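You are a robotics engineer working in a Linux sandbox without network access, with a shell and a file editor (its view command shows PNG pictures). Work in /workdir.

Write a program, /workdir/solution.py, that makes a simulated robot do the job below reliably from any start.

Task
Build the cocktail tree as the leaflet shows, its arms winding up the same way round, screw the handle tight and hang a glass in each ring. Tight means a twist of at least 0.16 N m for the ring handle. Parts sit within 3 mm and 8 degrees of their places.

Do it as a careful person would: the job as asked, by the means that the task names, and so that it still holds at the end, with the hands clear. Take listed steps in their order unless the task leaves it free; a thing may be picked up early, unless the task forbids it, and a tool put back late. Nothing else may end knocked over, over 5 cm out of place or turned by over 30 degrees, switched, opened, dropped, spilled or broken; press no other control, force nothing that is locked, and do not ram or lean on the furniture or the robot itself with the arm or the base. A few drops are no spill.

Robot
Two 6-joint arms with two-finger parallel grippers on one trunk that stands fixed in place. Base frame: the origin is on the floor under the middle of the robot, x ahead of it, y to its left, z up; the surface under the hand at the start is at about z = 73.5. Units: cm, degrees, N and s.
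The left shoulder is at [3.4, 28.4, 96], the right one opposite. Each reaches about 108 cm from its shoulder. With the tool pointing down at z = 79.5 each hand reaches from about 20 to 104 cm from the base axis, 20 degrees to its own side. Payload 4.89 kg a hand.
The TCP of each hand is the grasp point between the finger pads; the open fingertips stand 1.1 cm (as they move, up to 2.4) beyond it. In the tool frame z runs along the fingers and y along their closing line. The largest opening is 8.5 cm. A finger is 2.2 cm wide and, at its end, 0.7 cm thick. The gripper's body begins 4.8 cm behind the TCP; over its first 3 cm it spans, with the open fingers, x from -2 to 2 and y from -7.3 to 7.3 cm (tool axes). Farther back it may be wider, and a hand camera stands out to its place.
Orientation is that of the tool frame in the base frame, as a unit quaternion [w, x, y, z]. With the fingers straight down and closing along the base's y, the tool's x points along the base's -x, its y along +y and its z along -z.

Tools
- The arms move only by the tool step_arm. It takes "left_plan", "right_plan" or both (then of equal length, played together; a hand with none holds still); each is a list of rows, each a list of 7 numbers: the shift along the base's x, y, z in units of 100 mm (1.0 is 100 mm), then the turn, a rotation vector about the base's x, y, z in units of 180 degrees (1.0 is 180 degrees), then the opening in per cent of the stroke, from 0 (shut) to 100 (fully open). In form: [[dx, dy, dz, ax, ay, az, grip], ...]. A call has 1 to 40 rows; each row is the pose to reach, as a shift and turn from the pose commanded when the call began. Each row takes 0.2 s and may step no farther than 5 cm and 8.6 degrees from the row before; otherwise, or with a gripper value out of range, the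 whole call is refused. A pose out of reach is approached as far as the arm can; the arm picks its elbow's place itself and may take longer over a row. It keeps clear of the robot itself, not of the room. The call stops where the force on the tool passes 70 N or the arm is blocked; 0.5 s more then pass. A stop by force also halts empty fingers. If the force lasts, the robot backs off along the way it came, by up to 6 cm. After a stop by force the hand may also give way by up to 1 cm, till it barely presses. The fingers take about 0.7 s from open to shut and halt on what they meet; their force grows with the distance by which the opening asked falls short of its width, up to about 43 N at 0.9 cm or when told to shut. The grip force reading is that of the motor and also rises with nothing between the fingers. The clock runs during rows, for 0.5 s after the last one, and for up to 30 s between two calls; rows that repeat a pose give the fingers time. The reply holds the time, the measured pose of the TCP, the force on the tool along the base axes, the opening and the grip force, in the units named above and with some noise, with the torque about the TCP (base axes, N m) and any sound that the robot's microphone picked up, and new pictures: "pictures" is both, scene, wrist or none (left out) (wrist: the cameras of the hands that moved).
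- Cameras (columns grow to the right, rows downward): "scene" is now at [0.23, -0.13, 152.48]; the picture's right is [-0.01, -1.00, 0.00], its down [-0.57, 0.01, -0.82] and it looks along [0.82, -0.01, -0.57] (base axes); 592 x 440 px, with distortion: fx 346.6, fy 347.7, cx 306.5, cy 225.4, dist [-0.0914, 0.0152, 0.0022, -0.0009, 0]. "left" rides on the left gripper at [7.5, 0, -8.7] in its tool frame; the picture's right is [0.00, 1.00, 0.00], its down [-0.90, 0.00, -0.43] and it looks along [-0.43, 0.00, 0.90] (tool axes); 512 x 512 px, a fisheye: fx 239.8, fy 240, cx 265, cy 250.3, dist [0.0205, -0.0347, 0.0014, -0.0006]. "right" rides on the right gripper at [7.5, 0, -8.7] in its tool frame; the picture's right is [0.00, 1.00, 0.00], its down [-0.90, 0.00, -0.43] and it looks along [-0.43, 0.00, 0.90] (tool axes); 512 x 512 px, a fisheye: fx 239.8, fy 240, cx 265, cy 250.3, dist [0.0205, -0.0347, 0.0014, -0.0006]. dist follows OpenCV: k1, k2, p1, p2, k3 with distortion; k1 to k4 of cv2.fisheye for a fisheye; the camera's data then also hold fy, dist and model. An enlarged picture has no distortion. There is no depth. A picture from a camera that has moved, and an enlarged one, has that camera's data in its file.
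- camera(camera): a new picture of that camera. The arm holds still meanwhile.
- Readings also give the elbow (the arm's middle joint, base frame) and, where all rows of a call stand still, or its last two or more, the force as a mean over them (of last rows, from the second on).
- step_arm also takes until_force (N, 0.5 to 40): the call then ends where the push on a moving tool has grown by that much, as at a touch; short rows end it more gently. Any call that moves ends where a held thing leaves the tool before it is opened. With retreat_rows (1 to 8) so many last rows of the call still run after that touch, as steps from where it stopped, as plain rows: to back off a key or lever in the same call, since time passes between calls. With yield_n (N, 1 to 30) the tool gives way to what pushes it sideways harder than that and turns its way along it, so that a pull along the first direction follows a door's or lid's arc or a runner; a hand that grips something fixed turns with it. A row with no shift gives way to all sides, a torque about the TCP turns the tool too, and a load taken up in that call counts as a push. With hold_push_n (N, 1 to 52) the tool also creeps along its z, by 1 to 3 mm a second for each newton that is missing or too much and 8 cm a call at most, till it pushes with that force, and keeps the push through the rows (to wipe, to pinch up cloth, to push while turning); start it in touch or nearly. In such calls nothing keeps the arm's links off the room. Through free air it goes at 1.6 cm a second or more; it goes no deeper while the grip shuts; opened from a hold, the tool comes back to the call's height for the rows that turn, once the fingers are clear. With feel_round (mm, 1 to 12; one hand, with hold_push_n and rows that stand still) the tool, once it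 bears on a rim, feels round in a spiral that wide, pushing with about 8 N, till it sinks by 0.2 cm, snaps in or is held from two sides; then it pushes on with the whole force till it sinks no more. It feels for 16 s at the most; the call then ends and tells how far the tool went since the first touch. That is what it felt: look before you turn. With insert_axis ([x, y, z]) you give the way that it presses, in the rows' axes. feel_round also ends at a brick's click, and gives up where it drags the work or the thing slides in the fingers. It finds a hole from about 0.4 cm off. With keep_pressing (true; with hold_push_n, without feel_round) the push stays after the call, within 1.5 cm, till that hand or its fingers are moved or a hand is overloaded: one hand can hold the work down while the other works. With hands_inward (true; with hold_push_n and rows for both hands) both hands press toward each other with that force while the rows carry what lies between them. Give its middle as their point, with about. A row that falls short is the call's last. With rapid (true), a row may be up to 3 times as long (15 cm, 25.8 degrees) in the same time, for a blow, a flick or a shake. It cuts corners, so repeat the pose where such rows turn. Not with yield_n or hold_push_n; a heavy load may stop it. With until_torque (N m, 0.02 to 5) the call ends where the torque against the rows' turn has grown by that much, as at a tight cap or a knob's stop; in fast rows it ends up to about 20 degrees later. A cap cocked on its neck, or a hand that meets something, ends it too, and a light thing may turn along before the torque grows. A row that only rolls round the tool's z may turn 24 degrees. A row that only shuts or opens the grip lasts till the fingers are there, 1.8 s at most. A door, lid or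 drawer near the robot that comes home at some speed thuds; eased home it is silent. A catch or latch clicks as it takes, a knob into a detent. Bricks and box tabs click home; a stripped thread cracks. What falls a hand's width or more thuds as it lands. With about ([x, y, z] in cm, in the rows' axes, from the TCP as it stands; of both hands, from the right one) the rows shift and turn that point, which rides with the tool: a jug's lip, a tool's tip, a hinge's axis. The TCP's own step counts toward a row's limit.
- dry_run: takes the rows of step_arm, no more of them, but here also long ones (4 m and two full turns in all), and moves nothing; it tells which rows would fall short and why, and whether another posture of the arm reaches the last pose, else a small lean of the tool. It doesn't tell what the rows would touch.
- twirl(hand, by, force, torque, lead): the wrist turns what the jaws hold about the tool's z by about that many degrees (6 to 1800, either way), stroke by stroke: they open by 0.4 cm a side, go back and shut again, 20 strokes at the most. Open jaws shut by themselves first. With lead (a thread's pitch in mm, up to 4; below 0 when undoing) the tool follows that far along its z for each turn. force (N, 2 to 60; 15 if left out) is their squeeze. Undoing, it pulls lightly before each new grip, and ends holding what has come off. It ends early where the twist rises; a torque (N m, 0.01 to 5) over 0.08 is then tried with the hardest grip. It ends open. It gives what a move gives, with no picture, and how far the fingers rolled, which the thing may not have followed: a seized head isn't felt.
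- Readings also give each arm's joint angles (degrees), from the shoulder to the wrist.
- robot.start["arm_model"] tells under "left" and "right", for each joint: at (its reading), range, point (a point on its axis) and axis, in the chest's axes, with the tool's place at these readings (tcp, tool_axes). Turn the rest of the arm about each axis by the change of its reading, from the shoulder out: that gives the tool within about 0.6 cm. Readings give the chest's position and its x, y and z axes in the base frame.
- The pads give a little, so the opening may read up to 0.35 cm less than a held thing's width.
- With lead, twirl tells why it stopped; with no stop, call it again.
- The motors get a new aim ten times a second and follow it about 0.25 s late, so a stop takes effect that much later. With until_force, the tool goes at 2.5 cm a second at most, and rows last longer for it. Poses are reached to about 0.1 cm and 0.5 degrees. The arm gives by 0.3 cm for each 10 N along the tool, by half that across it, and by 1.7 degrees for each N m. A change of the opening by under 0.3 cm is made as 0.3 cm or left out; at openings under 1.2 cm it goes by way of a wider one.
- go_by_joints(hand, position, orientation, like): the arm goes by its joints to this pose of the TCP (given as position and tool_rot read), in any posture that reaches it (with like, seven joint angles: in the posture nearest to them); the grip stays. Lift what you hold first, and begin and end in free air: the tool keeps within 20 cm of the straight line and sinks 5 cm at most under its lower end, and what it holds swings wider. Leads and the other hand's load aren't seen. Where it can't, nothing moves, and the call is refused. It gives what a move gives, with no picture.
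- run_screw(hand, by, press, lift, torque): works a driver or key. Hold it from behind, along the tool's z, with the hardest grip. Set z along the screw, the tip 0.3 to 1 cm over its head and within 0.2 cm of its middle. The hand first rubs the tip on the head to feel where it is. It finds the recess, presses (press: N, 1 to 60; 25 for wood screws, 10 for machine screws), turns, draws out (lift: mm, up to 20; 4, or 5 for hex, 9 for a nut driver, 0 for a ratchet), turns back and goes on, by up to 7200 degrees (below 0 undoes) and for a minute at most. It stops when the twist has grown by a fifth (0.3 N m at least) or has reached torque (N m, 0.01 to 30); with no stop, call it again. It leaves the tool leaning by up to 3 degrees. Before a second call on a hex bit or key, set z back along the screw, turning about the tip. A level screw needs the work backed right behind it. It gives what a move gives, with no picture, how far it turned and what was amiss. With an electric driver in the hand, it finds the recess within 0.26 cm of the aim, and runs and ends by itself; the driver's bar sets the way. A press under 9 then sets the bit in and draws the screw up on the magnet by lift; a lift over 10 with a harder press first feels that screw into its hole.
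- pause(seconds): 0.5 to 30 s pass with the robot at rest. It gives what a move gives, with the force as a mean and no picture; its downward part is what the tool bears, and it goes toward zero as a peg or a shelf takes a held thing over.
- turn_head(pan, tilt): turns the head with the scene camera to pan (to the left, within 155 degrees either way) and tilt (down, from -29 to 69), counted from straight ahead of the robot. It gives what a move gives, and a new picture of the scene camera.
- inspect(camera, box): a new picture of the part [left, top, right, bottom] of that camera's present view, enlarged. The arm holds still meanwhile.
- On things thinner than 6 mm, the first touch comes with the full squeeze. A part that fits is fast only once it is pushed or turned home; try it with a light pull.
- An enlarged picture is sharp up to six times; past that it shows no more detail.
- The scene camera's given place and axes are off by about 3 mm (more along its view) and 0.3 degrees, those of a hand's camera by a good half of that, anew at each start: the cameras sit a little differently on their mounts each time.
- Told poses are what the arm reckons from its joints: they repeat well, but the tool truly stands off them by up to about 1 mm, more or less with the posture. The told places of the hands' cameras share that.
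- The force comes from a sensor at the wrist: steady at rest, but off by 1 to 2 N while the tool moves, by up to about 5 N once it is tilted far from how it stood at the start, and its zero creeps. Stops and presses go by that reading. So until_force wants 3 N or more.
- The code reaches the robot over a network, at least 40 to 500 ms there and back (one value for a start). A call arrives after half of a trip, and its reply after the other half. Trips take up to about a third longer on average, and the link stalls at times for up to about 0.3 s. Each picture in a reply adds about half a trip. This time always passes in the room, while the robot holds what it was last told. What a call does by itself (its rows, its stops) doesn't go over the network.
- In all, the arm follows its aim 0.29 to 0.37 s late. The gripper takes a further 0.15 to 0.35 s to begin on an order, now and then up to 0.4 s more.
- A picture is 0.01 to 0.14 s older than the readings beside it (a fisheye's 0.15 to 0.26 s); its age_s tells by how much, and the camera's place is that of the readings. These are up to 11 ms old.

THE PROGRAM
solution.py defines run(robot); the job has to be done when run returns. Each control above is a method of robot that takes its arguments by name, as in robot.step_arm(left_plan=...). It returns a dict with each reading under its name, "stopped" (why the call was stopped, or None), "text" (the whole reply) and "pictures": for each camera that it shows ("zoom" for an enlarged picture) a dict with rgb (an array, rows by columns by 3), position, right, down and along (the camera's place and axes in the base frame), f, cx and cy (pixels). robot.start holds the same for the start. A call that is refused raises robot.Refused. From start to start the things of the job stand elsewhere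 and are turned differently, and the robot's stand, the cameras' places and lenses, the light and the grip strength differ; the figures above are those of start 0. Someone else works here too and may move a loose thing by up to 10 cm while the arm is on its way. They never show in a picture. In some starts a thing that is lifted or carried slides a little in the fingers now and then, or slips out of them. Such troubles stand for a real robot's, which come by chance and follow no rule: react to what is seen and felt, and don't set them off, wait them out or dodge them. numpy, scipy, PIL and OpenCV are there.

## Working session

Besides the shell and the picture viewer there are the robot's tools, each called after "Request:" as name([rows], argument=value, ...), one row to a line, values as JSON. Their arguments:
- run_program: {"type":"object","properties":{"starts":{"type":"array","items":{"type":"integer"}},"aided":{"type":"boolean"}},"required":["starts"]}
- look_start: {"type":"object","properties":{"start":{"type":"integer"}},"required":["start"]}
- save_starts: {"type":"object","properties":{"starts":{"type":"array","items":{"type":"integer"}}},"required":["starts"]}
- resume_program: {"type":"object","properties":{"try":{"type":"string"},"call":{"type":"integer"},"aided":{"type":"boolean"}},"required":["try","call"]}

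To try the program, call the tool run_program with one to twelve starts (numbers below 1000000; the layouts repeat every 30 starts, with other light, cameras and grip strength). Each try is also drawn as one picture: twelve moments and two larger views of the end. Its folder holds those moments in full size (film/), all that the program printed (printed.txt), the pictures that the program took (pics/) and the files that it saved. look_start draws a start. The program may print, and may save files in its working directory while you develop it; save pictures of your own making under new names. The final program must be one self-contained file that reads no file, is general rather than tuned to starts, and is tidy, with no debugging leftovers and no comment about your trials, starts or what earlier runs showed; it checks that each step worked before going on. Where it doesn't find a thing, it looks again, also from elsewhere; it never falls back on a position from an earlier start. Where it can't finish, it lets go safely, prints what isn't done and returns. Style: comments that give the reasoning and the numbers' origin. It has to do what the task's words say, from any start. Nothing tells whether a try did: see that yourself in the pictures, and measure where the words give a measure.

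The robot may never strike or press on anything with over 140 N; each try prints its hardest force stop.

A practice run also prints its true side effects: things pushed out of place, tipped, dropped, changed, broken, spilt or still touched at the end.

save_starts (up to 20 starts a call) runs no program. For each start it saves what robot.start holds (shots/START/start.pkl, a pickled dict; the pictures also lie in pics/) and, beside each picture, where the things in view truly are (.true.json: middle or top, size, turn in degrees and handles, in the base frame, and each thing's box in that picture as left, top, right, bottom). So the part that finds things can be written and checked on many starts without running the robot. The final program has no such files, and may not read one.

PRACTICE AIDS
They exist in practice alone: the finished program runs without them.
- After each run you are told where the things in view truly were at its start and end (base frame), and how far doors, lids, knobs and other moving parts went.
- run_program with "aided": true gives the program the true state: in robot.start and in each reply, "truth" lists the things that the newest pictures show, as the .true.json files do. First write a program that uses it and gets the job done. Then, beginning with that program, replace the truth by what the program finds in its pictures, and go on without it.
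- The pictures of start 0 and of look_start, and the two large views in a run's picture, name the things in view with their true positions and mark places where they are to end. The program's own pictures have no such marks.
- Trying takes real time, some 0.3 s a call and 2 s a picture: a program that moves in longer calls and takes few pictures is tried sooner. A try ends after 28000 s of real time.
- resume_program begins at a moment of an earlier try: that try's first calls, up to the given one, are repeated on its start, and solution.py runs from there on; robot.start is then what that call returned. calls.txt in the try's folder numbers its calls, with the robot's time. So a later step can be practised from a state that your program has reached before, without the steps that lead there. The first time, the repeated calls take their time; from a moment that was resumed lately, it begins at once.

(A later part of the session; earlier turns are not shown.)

```bash
cd /workdir && cat src/4_job.py
```

```text
# ---------------------------------------------------------------------------------------------
# The job

TABLE = 73.5          # as told; the mat's top is then measured
# At this lean the camera looks straight down between the fingers, and the whole hand stays at
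# least 0.5 cm behind the post, so it can lead a part all the way down.
STACK_LEAN = -52.0
# Steeper leans need less room round the part, but allow only so much of the post to stand over it.
STACK_LEANS = (STACK_LEAN, STUD_TOP), (-42.0, 10.0), (-34.0, 10.0), (-20.0, 5.0)
JAW_GAP = 2.2         # the jaws open this much wider than the thing they go round
HOVER = 2.5           # the fingertips wait this far over a thing while the camera checks on it
TOUCH = 4.0           # N; the reading is off by up to 2 while the tool moves
TABLE_LEANS = (0.0, -20.0, -34.0, STACK_LEAN), (0.0, 15.0, 30.0, 45.0)
RING_CLEARED = 6.8    # open so wide, the fingers turn freely round the handle's ring of 4.9
SEATING_TWIST, FINAL_TWIST = 0.2, 0.3
STACK_TOP = BASE_HEIGHT + sum(kind.height for kind in STACK)
ATTEMPTS = 4
YAWS = np.arange(0.0, 360, 6)

Carry = namedtuple('Carry', 'merit gap hand thing lean take_yaw give_yaw')


def stack_places():
    """The parts on the post from the bottom up, in the base's frame, the first arm along its x."""
    parts, height = [], BASE_HEIGHT
    for kind in STACK:
        arms_below = sum(part.kind is ARM for part in parts)
        parts.append(Thing(kind, UP * height, spin(72 * arms_below)))
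        height += kind.height
    return parts


def beside_post(poses):
    """From poses over the post, those in which the camera sees past the load down onto the post."""
    # At a lean of -38 the camera is plumb over the load; the post has to be on the camera's side.
    shift = 2.9 * heading(poses[..., 3]) * np.sign(poses[..., 4:] + 38)
    return poses + np.concatenate([shift, 0 * shift[..., :2]], -1)


class Job:
    def __init__(self, robot):
        self.robot = robot
        self.hands = Hand(robot, 'left'), Hand(robot, 'right')
        self.mat, self.head_error, self.head_lens = TABLE + 0.5, np.zeros(3), None
        # Until the kit is found, it may lie anywhere that the hands reach.
        self.area = np.array([54.0, -62.0]), np.array([104.0, 62.0])
        self.base, self.loose, self.built = None, [], []

    # -- What is where ------------------------------------------------------------------------

    @property
    def tree(self):
        return [self.base] + [self.on_tree(part) for part in self.built] if self.base else []

    def on_tree(self, part):
        return part.carried(self.base.place, self.base.rot)

    def room(self, *without, tree=True):
        things = [thing for thing in self.loose if thing not in without]
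        return Room(things + (self.tree if tree else []), self.mat, self.area)

    def head_look(self, point, radius, others=()):
        lens = self.head_lens
        local = np.array([lens['right'], lens['down'], lens['along']]) @ (point - lens['position'])
        return Picture(enlarge(self.robot, 'scene', lens, local, radius), self.head_error, others)

    def survey(self):
        """Find the base, if it is not yet known, and all that is not yet on the tree."""
        wanted = Counter(KIT) - Counter(part.kind for part in self.built) + Counter([BASE] * (not self.base))
        low, high = self.area
        if self.loose:
            # Nothing is moved by more than 10 cm, so look round the known places first.
            known = np.array([thing.place[:2] for thing in self.loose])
            low, high = np.maximum(low, known.min(0) - 11), np.minimum(high, known.max(0) + 11)
        middle, half = np.r_[(low + high) / 2, self.mat], (high - low) / 2
        # A tile is 48 cm wide; they overlap by an arm's length, so each thing is whole in one.
        count = int(np.ceil(2 * half[1] / 35))
        tiles = [middle + [0, half[1] * ((2 * k + 1) / count - 1), 3] for k in range(count)]
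        pictures = [self.head_look(tile, 24, self.tree) for tile in tiles]
        found = take_stock(pictures, wanted, middle + grid(*half, 0.25))
        self.loose = [thing for thing in found if thing.kind is not BASE]
        self.base = self.base or next((thing for thing in found if thing.kind is BASE), None)
        missing = wanted - Counter(thing.kind for thing in found)
        if missing:
            print('not seen:', ', '.join(kind.name for kind in missing.elements()))

    def get_bearings(self):
        for hand in self.hands:
            hand.go(hand.pose + RISE * max(0, self.mat + 32 - hand.pose[2]), hand.rest, pace=FAST)
        # From the head, the middle of the hands' reach on the table lies 42 degrees down.
        self.head_lens = self.robot.turn_head(pan=0, tilt=42)['pictures']['scene']
        self.survey()
        if not self.base:
            raise Setback('the base is not to be seen')
        points = np.vstack([thing.skin for thing in self.loose + self.tree])[:, :2]
        self.area = points.min(0) - 4, points.max(0) + 4

    def calibrate(self, hand):
        """Measure one flat part from all round: the differences tell how the camera is mounted."""
        flat = [thing for thing in self.loose if thing.kind in (ARM, SPACER, COLLAR)]
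        room = self.room()

        def views(thing):
            plane = bearing(thing.place - hand.shoulder)
            poses = np.array([[0, 0, 0, plane + yaw, lean] for yaw, lean in
                              ((0, 10), (0, 35), (90, 0), (-90, 0), (140, STACK_LEAN), (-140, STACK_LEAN))], float)
            # From 18 cm, about as far as the camera is from things at work.
            poses[:, :3] = thing.middle - attitude(poses) @ (hand.camera_place + 18 * hand.camera_axes[2])
            return poses[hand.clearance(poses, room, hand.opening) > 2]

        thing = max(flat, key=lambda thing: len(views(thing)) - 0.05 * level_distance(thing.place, hand.shoulder))
        rows, places, seen = [], [], thing
        for pose in sorted(map(hand.unwound, views(thing)), key=lambda pose: abs(pose[3] - 1)):
            hand.travel(pose, room)
            seen, picture = hand.measure(seen, 1.0 if rows else 2.5, rise=0.6 if rows else 1.0)
            if seen.score < 0.5:
                raise Setback(f'the {thing.kind.name} is not where it was')
            # Distance comes from apparent size alone, so it counts less than direction.
            sight = unit(seen.middle - picture.eye)
            weight = np.eye(3) - 0.6 * np.outer(sight, sight)
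            rows.append(weight @ np.c_[np.eye(3), -hand.rot])
            places.append(weight @ seen.middle)
        solution = np.linalg.lstsq(np.vstack(rows), np.concatenate(places))[0]
        misfit = np.abs(np.vstack(rows) @ solution - np.concatenate(places)).max()
        if len(rows) < 3 or misfit > 0.25:
            raise Setback(f'the {hand.side} camera\'s views disagree')
        hand.mount_error = hand.mount_error + solution[3:]
        # The same part tells the mat's height and by how much the head camera is off.
        shift = solution[:3] - thing.middle
        self.mat, self.head_error = self.mat + shift[2], self.head_error + shift
        self.base, *self.loose = (other.shifted(shift) for other in (self.base, *self.loose))
        self.rest(hand)

    def find_post(self, hand, reach=0.7, turn=8.0):
        """Measure the post's end with a hand's camera, and so the base's place and turn."""
        end, top = POST_END, self.built[-1] if self.built else None
        if top and top.place[2] + top.kind.height > POST_TOP:
            # The top part covers the post's taper, and shows its place just as well.
            end = Kind('post', [STUD, top.kind.solids[0].raised(top.place[2])], period=72 * (top.kind is ARM))
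        seen, _ = hand.measure(Thing(end, self.base.place, self.base.rot), reach, turn)
        if seen.score < 0.35:
            raise Setback('the post is not where it was')
        self.base = Thing(BASE, seen.place, seen.rot)

    def check_load(self, hand):
        """Measure where the load sits in the fingers now."""
        expected = hand.held
        seen, picture = hand.measure(expected, 0.7, rise=0.3, tilt=3)
        if seen.score < 0.3:
            raise Setback(f'the {seen.kind.name} is not where it should be in the fingers')
        # It was upright when taken, and a tilt under 1.5 degrees is within the picture's error.
        if seen.rot[:, 2] @ expected.rot[:, 2] > np.cos(np.radians(1.5)):
            rot = spin(seen.yaw - expected.yaw) @ expected.rot
            steady = refine([picture], Thing(seen.kind.detail, seen.middle - rot @ seen.kind.middle, rot), 0.1, rise=0.3)
            seen = Thing(seen.kind, steady.place, steady.rot)
        hand.load = seen.seen_from(hand.place, hand.rot)

    # -- Taking and giving --------------------------------------------------------------------

    def rest(self, hand):
        hand.travel(hand.rest, self.room())

    def plan(self, things, goal, lift, leans, hands=None, on_post=False):
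        """A roomy way to take one of the things and lower it by `lift` onto the goal, if there is one.

        The leans are trusted to keep a hand clear of the tree while it works on the post.
        """
        kind, choices = goal.kind, []

        def gaps(hand, thing, lean, room, lift, aside=False):
            poses = grip_poses(thing, thing.yaw + YAWS, lean) + np.linspace(0, lift, 2 + int(lift / 4))[:, None, None] * RISE
            if aside:
                poses = np.vstack([poses, beside_post(poses[-1:])])
            gap = hand.clearance(poses.reshape(-1, 5), room, kind.width + JAW_GAP).reshape(len(poses), -1).min(0)
            # Leave room to correct the yaw and the place by a little.
            spare, roll, _, _ = hand.posture(poses)
            return np.minimum.reduce([gap, 2 * spare.min(0) - 1, (ROLL_LIMIT - 4 - np.abs(roll).max(0)) / 3]), roll[0]

        for thing in things:
            room, goal_room = self.room(thing, tree=kind is not BASE), self.room(thing, tree=not on_post)
            carries = []
            for hand, lean in itertools.product(hands or self.hands, leans):
                take, take_roll = gaps(hand, thing, lean, room, kind.bite + HOVER)
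                give, give_roll = gaps(hand, goal, lean, goal_room, lift, on_post)
                if kind is HANDLE:
                    take[YAWS % 180 != 0] = -9    # with its ring between the fingers
                if kind is BASE:
                    take[YAWS % 36 != 18] = -9    # with one pad on a side of the post
                both = np.minimum(np.minimum(take[:, None], give), 3.0)
                if kind in (ARM, BASE):
                    both[YAWS[:, None] != YAWS] = -9    # these must arrive at the goal's yaw
                # Of equally roomy ways, the plainest: little lean, little turning, the nearer hand.
                merit = (both - 0.002 * np.abs(take_roll[:, None] - give_roll) - 0.01 * abs(lean)
                         - 0.01 * level_distance(thing.place, hand.shoulder) - 9 * (both < 0.5))
                i, j = np.unravel_index(merit.argmax(), merit.shape)
                carries.append(Carry(merit[i, j], both[i, j], hand, thing, lean, thing.yaw + YAWS[i], goal.yaw + YAWS[j]))
            choices.append(max(carries, key=lambda carry: carry.merit))
        # Given room enough, the farthest thing goes first: the growing tree will be in its way.
        return max((carry for carry in choices if carry.gap >= 0.5), default=None,
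                   key=lambda carry: min(carry.gap, 1.4) + 0.005 * level_distance(carry.thing.place, 0))

    def take(self, carry):
        """Take a loose thing and lift it clear."""
        hand, thing, kind = carry.hand, carry.thing, carry.thing.kind
        hover = (kind.bite + HOVER) * RISE
        hand.opening = kind.width + JAW_GAP
        hand.travel(grip_poses(thing, carry.take_yaw, carry.lean) + hover, self.room())
        seen, _ = hand.measure(thing, 1.2)
        if seen.score < 0.45:
            raise Setback(f'the {kind.name} is not where it was')
        pose = grip_poses(seen, carry.take_yaw + wrap(seen.yaw - thing.yaw), carry.lean)
        self.grip(hand, seen, pose)
        self.loose.remove(thing)
        hand.go(pose + hover)

    def grip(self, hand, thing, pose):
        kind = thing.kind
        hand.go(pose + (kind.bite + 0.5) * RISE)
        if hand.move(pose, pace=SLOW, until_force=TOUCH):
            # A touch at the very end is the mat; any higher, a finger has met something.
            short = hand.place[2] - pose[2]
            hand.go(hand.pose + RISE * (0.25 if short < 0.25 else kind.bite + HOVER))
            if short >= 0.25:
                raise Setback(f'a finger met something beside the {kind.name}')
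        # Glass gets about 30 N rather than the full 43.
        hand.set_opening(kind.width - 0.6 if kind is GLASS else 0)
        hand.load, hand.source = thing.seen_from(hand.place, hand.rot), (thing, pose[3])
        hand.load.place[1] = 0    # the jaws centre it
        if not hand.grips:
            self.release(hand)
            raise Setback(f'the fingers missed the {kind.name}')

    def release(self, hand):
        """Open and draw back along the fingers, till their tips are clear."""
        kind, hand.load = hand.load.kind, None
        hand.set_opening(kind.width + JAW_GAP)
        hand.go(hand.pose + 0.5 * RISE + np.r_[-(kind.bite + 4) * hand.rot[:, 2], 0, 0])

    def lower(self, hand, goal, yaw=None, force=TOUCH):
        """Lower the load until it meets something; returns how far over the goal it stopped."""
        hand.move(hand.pose_for(goal, yaw) - 0.5 * RISE, pace=SLOW, until_force=force)
        return hand.held.place[2] - goal.place[2]

    def put_down(self, hand, spot, yaw):
        """Stand the load on the mat."""
        hand.travel(hand.pose_for(spot, yaw) + (spot.kind.bite + HOVER) * RISE, self.room())
        self.lower(hand, spot, yaw)
        self.release(hand)
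        self.loose.append(spot)

    def relay(self, things, goal, lift, leans, hands, on_post):
        """Move one of the things to a free spot from which it can be brought to the goal."""
        kind, room = goal.kind, self.room()
        low, high = self.area
        # The kit's own extent, 4 cm inside the area, is sure to be on the mat.
        places = np.r_[(low + high) / 2, self.mat] + grid(*((high - low) / 2 - 7), 5.0)
        spots = [Thing(kind, place, spin(turn)) for place in places for turn in np.arange(0, kind.period or 1, 60)]
        spots.sort(key=lambda spot: level_distance(spot.place, 0) - 3 * room.clearance(spot.skin + UP * 5).min())
        for spot in [spot for spot in spots if room.nearest.query(spot.skin)[0].min() > 3][:60]:
            onward = self.plan([spot], goal, lift, leans, hands, on_post)
            carry = onward and onward.gap > 1 and self.plan(things, spot, kind.bite + HOVER, TABLE_LEANS[kind is GLASS])
            if carry:
                self.take(carry)
                self.put_down(carry.hand, spot, None if kind is ARM else carry.give_yaw)
                self.rest(carry.hand)
                return
        raise Setback(f'no hand can bring a {kind.name} to its place')

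    def fetch(self, goal, lift, leans, hands=None, on_post=False):
        """Find a thing of the goal's kind and take it in a grip that can lower it onto the goal."""
        for _ in range(3):
            self.survey()
            things = [thing for thing in self.loose if thing.kind is goal.kind]
            if not things:
                raise Setback(f'no {goal.kind.name} is to be seen')
            carry = self.plan(things, goal, lift, leans, hands, on_post)
            if carry:
                self.take(carry)
                return carry
            self.relay(things, goal, lift, leans, hands, on_post)
        raise Setback(f'the {goal.kind.name} stays out of reach')

    # -- The steps ----------------------------------------------------------------------------

    def draw_base_near(self):
        """Screwing needs the hand upright over the post; bring the base just within that reach."""
        hand = self.screwing_hand = min(self.hands, key=lambda hand: level_distance(self.base.place, hand.shoulder))
        homeward = unit((hand.shoulder - self.base.place) * [1, 1, 0])
        shifts = np.arange(0, 15, 0.1)[:, None] * homeward
        top = grip_poses(Thing(HANDLE, self.base.place + UP * (STUD_TOP + 0.8)), 0, 0)
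        shift = shifts[np.argmax(hand.posture(top + np.c_[shifts, 0 * shifts[:, :2]])[0] > 1.2)]
        carry = self.plan([self.base], self.base.shifted(shift), 1, [STACK_LEAN], [hand], on_post=True)
        hand.opening = BASE.width + JAW_GAP
        # From here the camera looks straight down on the post.
        view = grip_poses(self.base, carry.take_yaw, STACK_LEAN) + (BASE.bite + HOVER) * RISE
        view[:3] -= 2.5 * heading(carry.take_yaw)
        hand.travel(view, self.room())
        self.find_post(hand, reach=1.5, turn=36)
        # The post's sides point five ways; the first arm takes the one nearest to the robot.
        self.base.rot = spin(180 + wrap(self.base.yaw - 180, 72))
        goal = self.base.shifted(shift)
        carry = self.plan([self.base], goal, 1, [STACK_LEAN], [hand], on_post=True)
        pose = grip_poses(self.base, carry.take_yaw, STACK_LEAN)
        hand.travel(pose + (BASE.bite + HOVER) * RISE, self.room())
        self.grip(hand, self.base, pose)
        # The arm gives 0.3 cm under the base's kilogram.
        hand.go(pose + RISE, hand.pose_for(goal) + RISE, pace=SLOW)
        self.lower(hand, goal, force=7)
        self.base = Thing(BASE, [*hand.held.place[:2], self.mat], goal.rot)
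        self.release(hand)
        self.rest(hand)

    def bring_over_post(self, hand, part, yaw):
        """Line the load up just over the stud, by one look at both."""
        lift = (STUD_TOP + 0.7 - part.place[2]) * RISE
        hand.travel(beside_post(hand.pose_for(self.on_tree(part), yaw) + lift), self.room())
        self.check_load(hand)
        self.find_post(hand)
        hand.go(hand.pose_for(self.on_tree(part), yaw) + lift, pace=SLOW)

    def thread(self, part):
        """Put the next part on the post and lead it down to its seat."""
        kind, seat = part.kind, self.on_tree(part)
        leans = [lean for lean, most in STACK_LEANS if STUD_TOP - part.place[2] - kind.height < most]
        carry = self.fetch(seat, STUD_TOP + 0.7 - part.place[2], leans, on_post=True)
        hand, yaw = carry.hand, None if kind is ARM else carry.give_yaw
        for _ in range(3):
            self.bring_over_post(hand, part, yaw)
            over = hand.pose
            if abs(self.lower(hand, self.on_tree(part), yaw, force=7)) < 0.3:
                break
            hand.go(over)
        else:
            raise Setback(f'the {kind.name} does not go down the post')
        self.built.append(part)
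        self.release(hand)
        self.rest(hand)

    def start_handle(self):
        """Stand the handle on the stud and turn it till the thread holds it."""
        part = Thing(HANDLE, UP * STACK_TOP)
        hand = self.fetch(self.on_tree(part), STUD_TOP + 0.7 - STACK_TOP, [0], [self.screwing_hand], True).hand
        yaw = hand.posture(grip_poses(self.on_tree(part), 0, 0))[2] + 160
        for _ in range(3):
            self.bring_over_post(hand, part, yaw)
            over, hanging = hand.pose, hand.reading('wrist_force')[2]
            self.lower(hand, self.on_tree(part), yaw, force=5)
            # The arm gives 0.03 cm a newton: a push of 6 N for the first turn, then a light pull.
            hand.go(hand.pose - 0.2 * RISE)
            for _ in range(2):
                hand.roll(-135, 5, about=(hand.held.place - hand.place).tolist())
            hand.go(hand.pose + 0.35 * RISE)
            if hand.reading('wrist_force')[2] < hanging - 2.5:
                break
            hand.go(hand.pose + RISE, over)
        else:
            raise Setback('the handle does not catch the thread')
        self.built.append(Thing(HANDLE, UP * (hand.held.place[2] - self.mat), spin(hand.pose[3] - self.base.yaw)))
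        hand.load = None
        hand.set_opening(RING_CLEARED)

    def turn_handle(self, angle, step, torque):
        """One grip and clockwise turn of the handle. Tells whether the twist grew to `torque`."""
        hand, handle = self.screwing_hand, self.on_tree(self.built[-1])
        pose = grip_poses(handle, handle.yaw, 0)
        plane = hand.posture(pose)[2]
        # The ring looks the same after half a turn; this choice leaves the wrist room for the stroke.
        middle = plane + angle / 2 - 20 * (angle < 180)
        pose[3] = middle + wrap(pose[3] - middle, 180)
        if level_distance(hand.place, pose[:3]) > 1:
            hand.opening = RING_CLEARED
            hand.travel(pose, self.room())
        hand.take_measured_pose()
        hand.go(pose)
        hand.set_opening(0)
        if abs(hand.reading('width') - HANDLE.width) > 0.4:
            hand.set_opening(RING_CLEARED)
            raise Setback('the fingers missed the handle')
        height = hand.place[2]
        stopped = hand.roll(-angle, step, until_torque=torque)
        # The handle draws the hand down with it.
        self.built[-1] = Thing(HANDLE, self.built[-1].place + UP * (hand.place[2] - height),
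                               spin(hand.pose[3] - self.base.yaw))
        hand.set_opening(RING_CLEARED)
        return bool(stopped) and 'torque' in stopped

    def tighten_handle(self):
        # It has 0.85 cm to go, at 0.08 cm a half turn.
        for _ in range(16):
            if self.turn_handle(180, 5, SEATING_TWIST):
                break
        else:
            raise Setback('the handle does not come tight')
        self.turn_handle(40, 2, FINAL_TWIST)
        self.screwing_hand.take_measured_pose()
        self.rest(self.screwing_hand)

    def hang_glass(self, arm):
        """Pass a glass's foot through the arm's ring and lower it till its bowl rests there."""
        ring = self.on_tree(Thing(RING, arm.world(ARM_RING.centre)))
        drop, lift = UP * (RING_HEIGHT - GLASS_DROP), GLASS_DROP + 1.5
        carry = self.fetch(Thing(GLASS, ring.place + drop), lift, TABLE_LEANS[True])
        hand, yaw = carry.hand, carry.give_yaw
        for _ in range(3):
            hand.travel(hand.pose_for(Thing(GLASS, ring.place + drop), yaw) + lift * RISE, self.room())
            self.check_load(hand)
            ring, _ = hand.measure(ring, 1.2)
            if ring.score < 0.4:
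                raise Setback('the ring is not where it was')
            goal = Thing(GLASS, ring.place + drop)
            over = hand.pose_for(goal, yaw) + lift * RISE
            hand.go(over, pace=SLOW)
            if abs(self.lower(hand, goal, yaw)) < 0.45:
                break
            hand.go(over, pace=SLOW)
        else:
            raise Setback('the glass does not go into its ring')
        self.built.append(goal.seen_from(self.base.place, self.base.rot))
        self.release(hand)
        hand.measure(goal, 0.7, rise=0.3, tilt=5)
        self.rest(hand)

    # -- The whole ----------------------------------------------------------------------------

    def clear_hands(self):
        """Put back what a hand still holds, and bring both to rest."""
        for hand in self.hands:
            if hand.load and not hand.grips:
                print(f'the {hand.load.kind.name} has slipped out of the fingers')
                hand.load, hand.opening = None, hand.load.kind.width + JAW_GAP
            if hand.load:
                self.put_down(hand, *hand.source)
            if np.abs(hand.pose - hand.rest).max() > 1:
                self.rest(hand)

    def attempt(self, step, *arguments):
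        """Do a step; after a setback clear the hands and begin it anew."""
        for count in range(ATTEMPTS):
            try:
                if count:
                    self.clear_hands()
                return step(*arguments)
            except Setback as setback:
                print(f'setback: {setback}')
        raise Setback('giving up')

    def build(self):
        self.attempt(self.get_bearings)
        for hand in self.hands:
            self.attempt(self.calibrate, hand)
        self.attempt(self.draw_base_near)
        for part in stack_places():
            self.attempt(self.thread, part)
        self.attempt(self.start_handle)
        self.attempt(self.tighten_handle)
        # From the lowest ring up, so that no glass stands over the ring being filled.
        for arm in [part for part in self.built if part.kind is ARM]:
            self.attempt(self.hang_glass, arm)


def run(robot):
    Job(robot).build()
```

```bash
cd /workdir; cat mkdev.sh build.sh show.sh dev_hook.py devlib.py; ls; ls runs
```

```text
#!/bin/bash
# usage: ./mkdev.sh [stop_step|0] [checkpoint.pkl] [extra dev file]
cd /workdir
echo "_STOP = ${1:-0}" > tmp/opts.py
if [ -n "$2" ] && [ "$2" != "-" ]; then echo "_RESUME = '$(base64 -w0 $2)'" >> tmp/opts.py; fi
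./build.sh tmp/opts.py dev_hook.py $3
#!/bin/bash
# usage: ./build.sh [dev files...]
cd /workdir
python3 - "$@" <<'PY'
import sys,glob
parts=[open(f).read().strip('\n') for f in sorted(glob.glob('src/[0-9]_*.py'))+sys.argv[1:]]
open('solution.py','w').write('\n\n\n'.join(parts)+'\n')
PY
python3 -c "import ast;ast.parse(open('/workdir/solution.py').read())"
#!/bin/bash
# usage: ./show.sh RUN [pattern]  -- compact log
grep -E "${2:-STEP|SEE|until_|SOUND|Setback|Error|stopped|not |again|END|mount|SCREW}" runs/$1/printed.txt | sed -e 's/truth-err.*//' -e "s/{'until_force': /{uf/" -e 's/  */ /g' | cut -c1-${3:-170}
# ======== DEV HOOK ========
import time as _time, pickle as _pickle, base64 as _b64, traceback as _tb, sys as _sys
np.set_printoptions(precision=2, suppress=True, linewidth=220)
_D = dict(calls=0, truth=[], n=0, t0=_time.time(), clock=0, job=None)
_KINDS = {k.name: k for k in (BASE, POST_END, SLEEVE, SPACER, ARM, COLLAR, HANDLE, GLASS, RING)}
class _Proxy:
    def __init__(s, r): s._r = r; s.start = r.start; s.Refused = r.Refused
    def __getattr__(s, name):
        f = getattr(s._r, name)
        def g(**kw):
            r = f(**kw); _D['calls'] += 1; _D['clock'] = r.get('clock', _D['clock'])
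            if r.get('truth'): _D['truth'] = r['truth']
            snd = [l for l in r.get('text', '').split('\n') if 'sound' in l.lower() or 'heard' in l.lower()]
            if snd: print('      SOUND', snd)
            if name not in ('step_arm', 'inspect', 'turn_head', 'pause'): print('   ', name, {k: v for k, v in kw.items()}, '->', r['text'][:400].replace('\n', ' | '))
            return r
        return g
_play = Hand.play
def _play2(self, poses, **o):
    r = _play(self, poses, **o)
    err = self.place - poses[-1][:3]
    print('  c%d %s %s n%d %s e%s F%s T%s w%.2f/%.0f %s' % (_D['calls'], self.side[0], poses[-1], len(poses), o or '', err, self.reading('wrist_force'), self.reading('wrist_torque'), self.reading('width'), self.reading('grasp_force'), (r or '').replace('the force on the tool changed by as much as was asked','FORCE').replace('the commanded pose now lies','')[:100]))
    return r
Hand.play = _play2
_roll = Hand.roll
def _roll2(self, angle, step, **o):
    r = _roll(self, angle, step, **o)
    print('  c%d SCREW %d -> %s F%s T%s %s' % (_D['calls'], angle, self.pose, self.reading('wrist_force'), self.reading('wrist_torque'), (r or '')[:70]))
    return r
Hand.roll = _roll2
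def _truth_err(t):
    name = {'glass': 'cordial glass'}.get(t.kind.name, t.kind.name); best = ''
    c = []
    for x in _D['truth']:
        if isinstance(x, dict) and x.get('name') == name and 'centre' in x: c.append(t.middle - np.array(x['centre']))
    return min(c, key=np.linalg.norm) if c else ''
def _overlay(pic, things, tag):
    im = np.ascontiguousarray(pic.rgb[..., ::-1]).copy()
    for t in things:
        pts, _ = t.outline(pic.eye, max(0.05, 6 / pic.scale(t.middle)), [o for o in pic.others if o is not t])
        for u in pic.project(pts): cv2.circle(im, (int(u[0] * 8), int(u[1] * 8)), 6, (0, 0, 255), -1, cv2.LINE_AA, 3)
    cv2.putText(im, tag, (5, 18), 0, 0.55, (255, 255, 0), 2, cv2.LINE_AA)
    cv2.imwrite('ov_%03d.jpg' % _D['calls'], im, [1, 88])
_locate = locate
def locate(picture, thing, *a, **k):
    t = _locate(picture, thing, *a, **k)
    print('  c%d SEE %s %s yaw %.1f tilt %.1f score %.2f moved %s %.1f truth-err %s' % (_D['calls'], t.kind.name, t.place, t.yaw, t.tilt, t.score, t.place - thing.place, wrap(t.yaw - thing.yaw), _truth_err(t)))
    _overlay(picture, [t], 'c%d %s %.2f' % (_D['calls'], t.kind.name, t.score))
    return t
_stock = take_stock
def take_stock(pictures, wanted, places):
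    t0 = _time.time(); f = _stock(pictures, wanted, places)
    print('  c%d STOCK %.1fs' % (_D['calls'], _time.time() - t0), ' '.join('%s(%.1f,%.1f|%.2f)' % (t.kind.name.split()[-1][:3], *t.place[:2], t.score) for t in f))
    return f
def _enc(o):
    if isinstance(o, Thing): return ('T', o.kind.name, o.place.tolist(), o.rot.tolist())
    if isinstance(o, Hand): return ('H', o.side)
    if isinstance(o, list): return [_enc(x) for x in o]
    if isinstance(o, dict) and 'rgb' in o: return {**o, 'rgb': o['rgb'].shape}
    return o
def _dec(o, job):
    if isinstance(o, tuple) and isinstance(o[0], str) and o[0] == 'T': return Thing(_KINDS[o[1]], o[2], np.array(o[3]))
    if isinstance(o, tuple) and isinstance(o[0], str) and o[0] == 'H': return job.hands[o[1] == 'right']
    if isinstance(o, list): return [_dec(x, job) for x in o]
    if isinstance(o, dict) and 'rgb' in o: return {**o, 'rgb': np.zeros(o['rgb'], np.uint8)}
    return o
_HF = ('load', 'opening', 'aim', 'pose', 'lens', 'camera_place', 'camera_axes', 'mount_error')
def _checkpoint(job):
    st = dict(job={k: _enc(v) for k, v in vars(job).items() if k not in ('robot', 'hands')}, hands=[{k: _enc(getattr(h, k)) for k in _HF} for h in job.hands], calls=_D['calls'], n=_D['n'])
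    open('ck_%03d.pkl' % _D['calls'], 'wb').write(_pickle.dumps(st))
_attempt = Job.attempt
_RESUME = globals().get('_RESUME')
def _attempt2(self, step, *a):
    _D['n'] += 1
    if _RESUME and _D['n'] <= _D['skip']: return True
    print('STEP %d %s %s  [call %d, clock %.0f, real %.0f]' % (_D['n'], step.__name__, ' '.join(getattr(getattr(x, 'kind', None), 'name', getattr(x, 'side', '')) for x in a), _D['calls'], _D['clock'], _time.time() - _D['t0']))
    r = _attempt(self, step, *a)
    if step.__name__ == 'calibrate': print('  mount', a[0].mount_error, 'mat %.2f' % self.mat, 'head', self.head_error)
    _checkpoint(self)
    if _D['n'] == globals().get('_STOP'): raise SystemExit
    return r
Job.attempt = _attempt2
_init = Job.__init__
def _init2(self, robot):
    if _RESUME:
        st = _pickle.loads(_b64.b64decode(_RESUME))
        robot.start = dict(robot.start); robot.start['pictures'] = {s: _dec(h['lens'], None) for s, h in zip(('left', 'right'), st['hands'])}
    _init(self, robot); _D['job'] = self
    if _RESUME:
        for k, v in st['job'].items(): setattr(self, k, _dec(v, self))
        for h, d in zip(self.hands, st['hands']):
            for k, v in d.items(): setattr(h, k, _dec(v, self))
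        _D['calls'], _D['skip'] = st['calls'], st['n']
Job.__init__ = _init2
_run = run
def run(robot):
    try: _run(_Proxy(robot))
    except SystemExit: pass
    except Exception: _tb.print_exc(file=_sys.stdout)
    print('END calls %d clock %.0f real %.0f' % (_D['calls'], _D['clock'], _time.time() - _D['t0']))
import glob,json,types,sys
import numpy as np, cv2
from PIL import Image
def source():
    m=types.ModuleType('S')
    src='\n\n'.join(open(f).read() for f in sorted(glob.glob('/workdir/src/[0-9]_*.py')))
    open('/workdir/tmp/_all.py','w').write(src)
    exec(compile(src,'/workdir/tmp/_all.py','exec'),m.__dict__)
    return m
def load(f):
    f=f[:-4] if f.endswith('.png') else f
    p=json.load(open(f+'.json'));p['rgb']=np.array(Image.open(f+'.png').convert('RGB'));return p
def draw(pic,things,z=1,label=True):
    im=cv2.resize(pic.rgb,None,fx=z,fy=z,interpolation=cv2.INTER_CUBIC)
    for t in things:
        pts,_=t.outline(pic.eye,max(0.05,5/pic.scale(t.middle)/z),[o for o in pic.others])
        for u in (pic.project(pts)+0.5)*z-0.5:
            cv2.circle(im,(int(u[0]*8),int(u[1]*8)),6,(255,0,0),-1,cv2.LINE_AA,3)
        if label:
            u=pic.project(t.place)*z
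            cv2.putText(im,'%s %.2f'%(t.kind.name[-6:],t.score),(int(u[0])-30,int(u[1])+28),0,0.42,(0,0,255),1,cv2.LINE_AA)
    return im
def from_ck(S,f,start='shots/0/start.pkl'):
    import pickle
    class R: pass
    R.start=pickle.load(open(start,'rb'))
    J=S.Job(R);st=pickle.load(open(f,'rb'))
    K={k.name:k for k in vars(S).values() if isinstance(k,S.Kind)}
    def dec(o):
        if isinstance(o,tuple) and isinstance(o[0],str) and o[0]=='T': return S.Thing(K[o[1]],o[2],np.array(o[3]))
        if isinstance(o,tuple) and isinstance(o[0],str) and o[0]=='H': return J.hands[o[1]=='right']
        if isinstance(o,list): return [dec(x) for x in o]
        return o
    for k,v in st['job'].items(): setattr(J,k,dec(v))
    for h,d in zip(J.hands,st['hands']):
        for k,v in d.items(): setattr(h,k,dec(v))
    return J
build.sh
dev_hook.py
devlib.py
kin.py
lib_dev.py
measure.py
measure2.py
measure3.py
mkdev.sh
mont.py
pics
runs
shots
show.sh
solution.py
src
start0
t_close.py
t_dbg.py
t_kin.py
t_plan.py
t_survey.py
tmp
002_start1
004_start0
005_start1
005_start2
005_start3
005_start4
005_start5
005_start6
005_start7
005_start8
006_start0
007_start0
008_start3
009_start23
009_start5
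009_start9
010_start0
011_start0
012_start0
013_start0
014_start0
015_start0
016_start0
017_start0
018_start0
019_start0
020_start0
```

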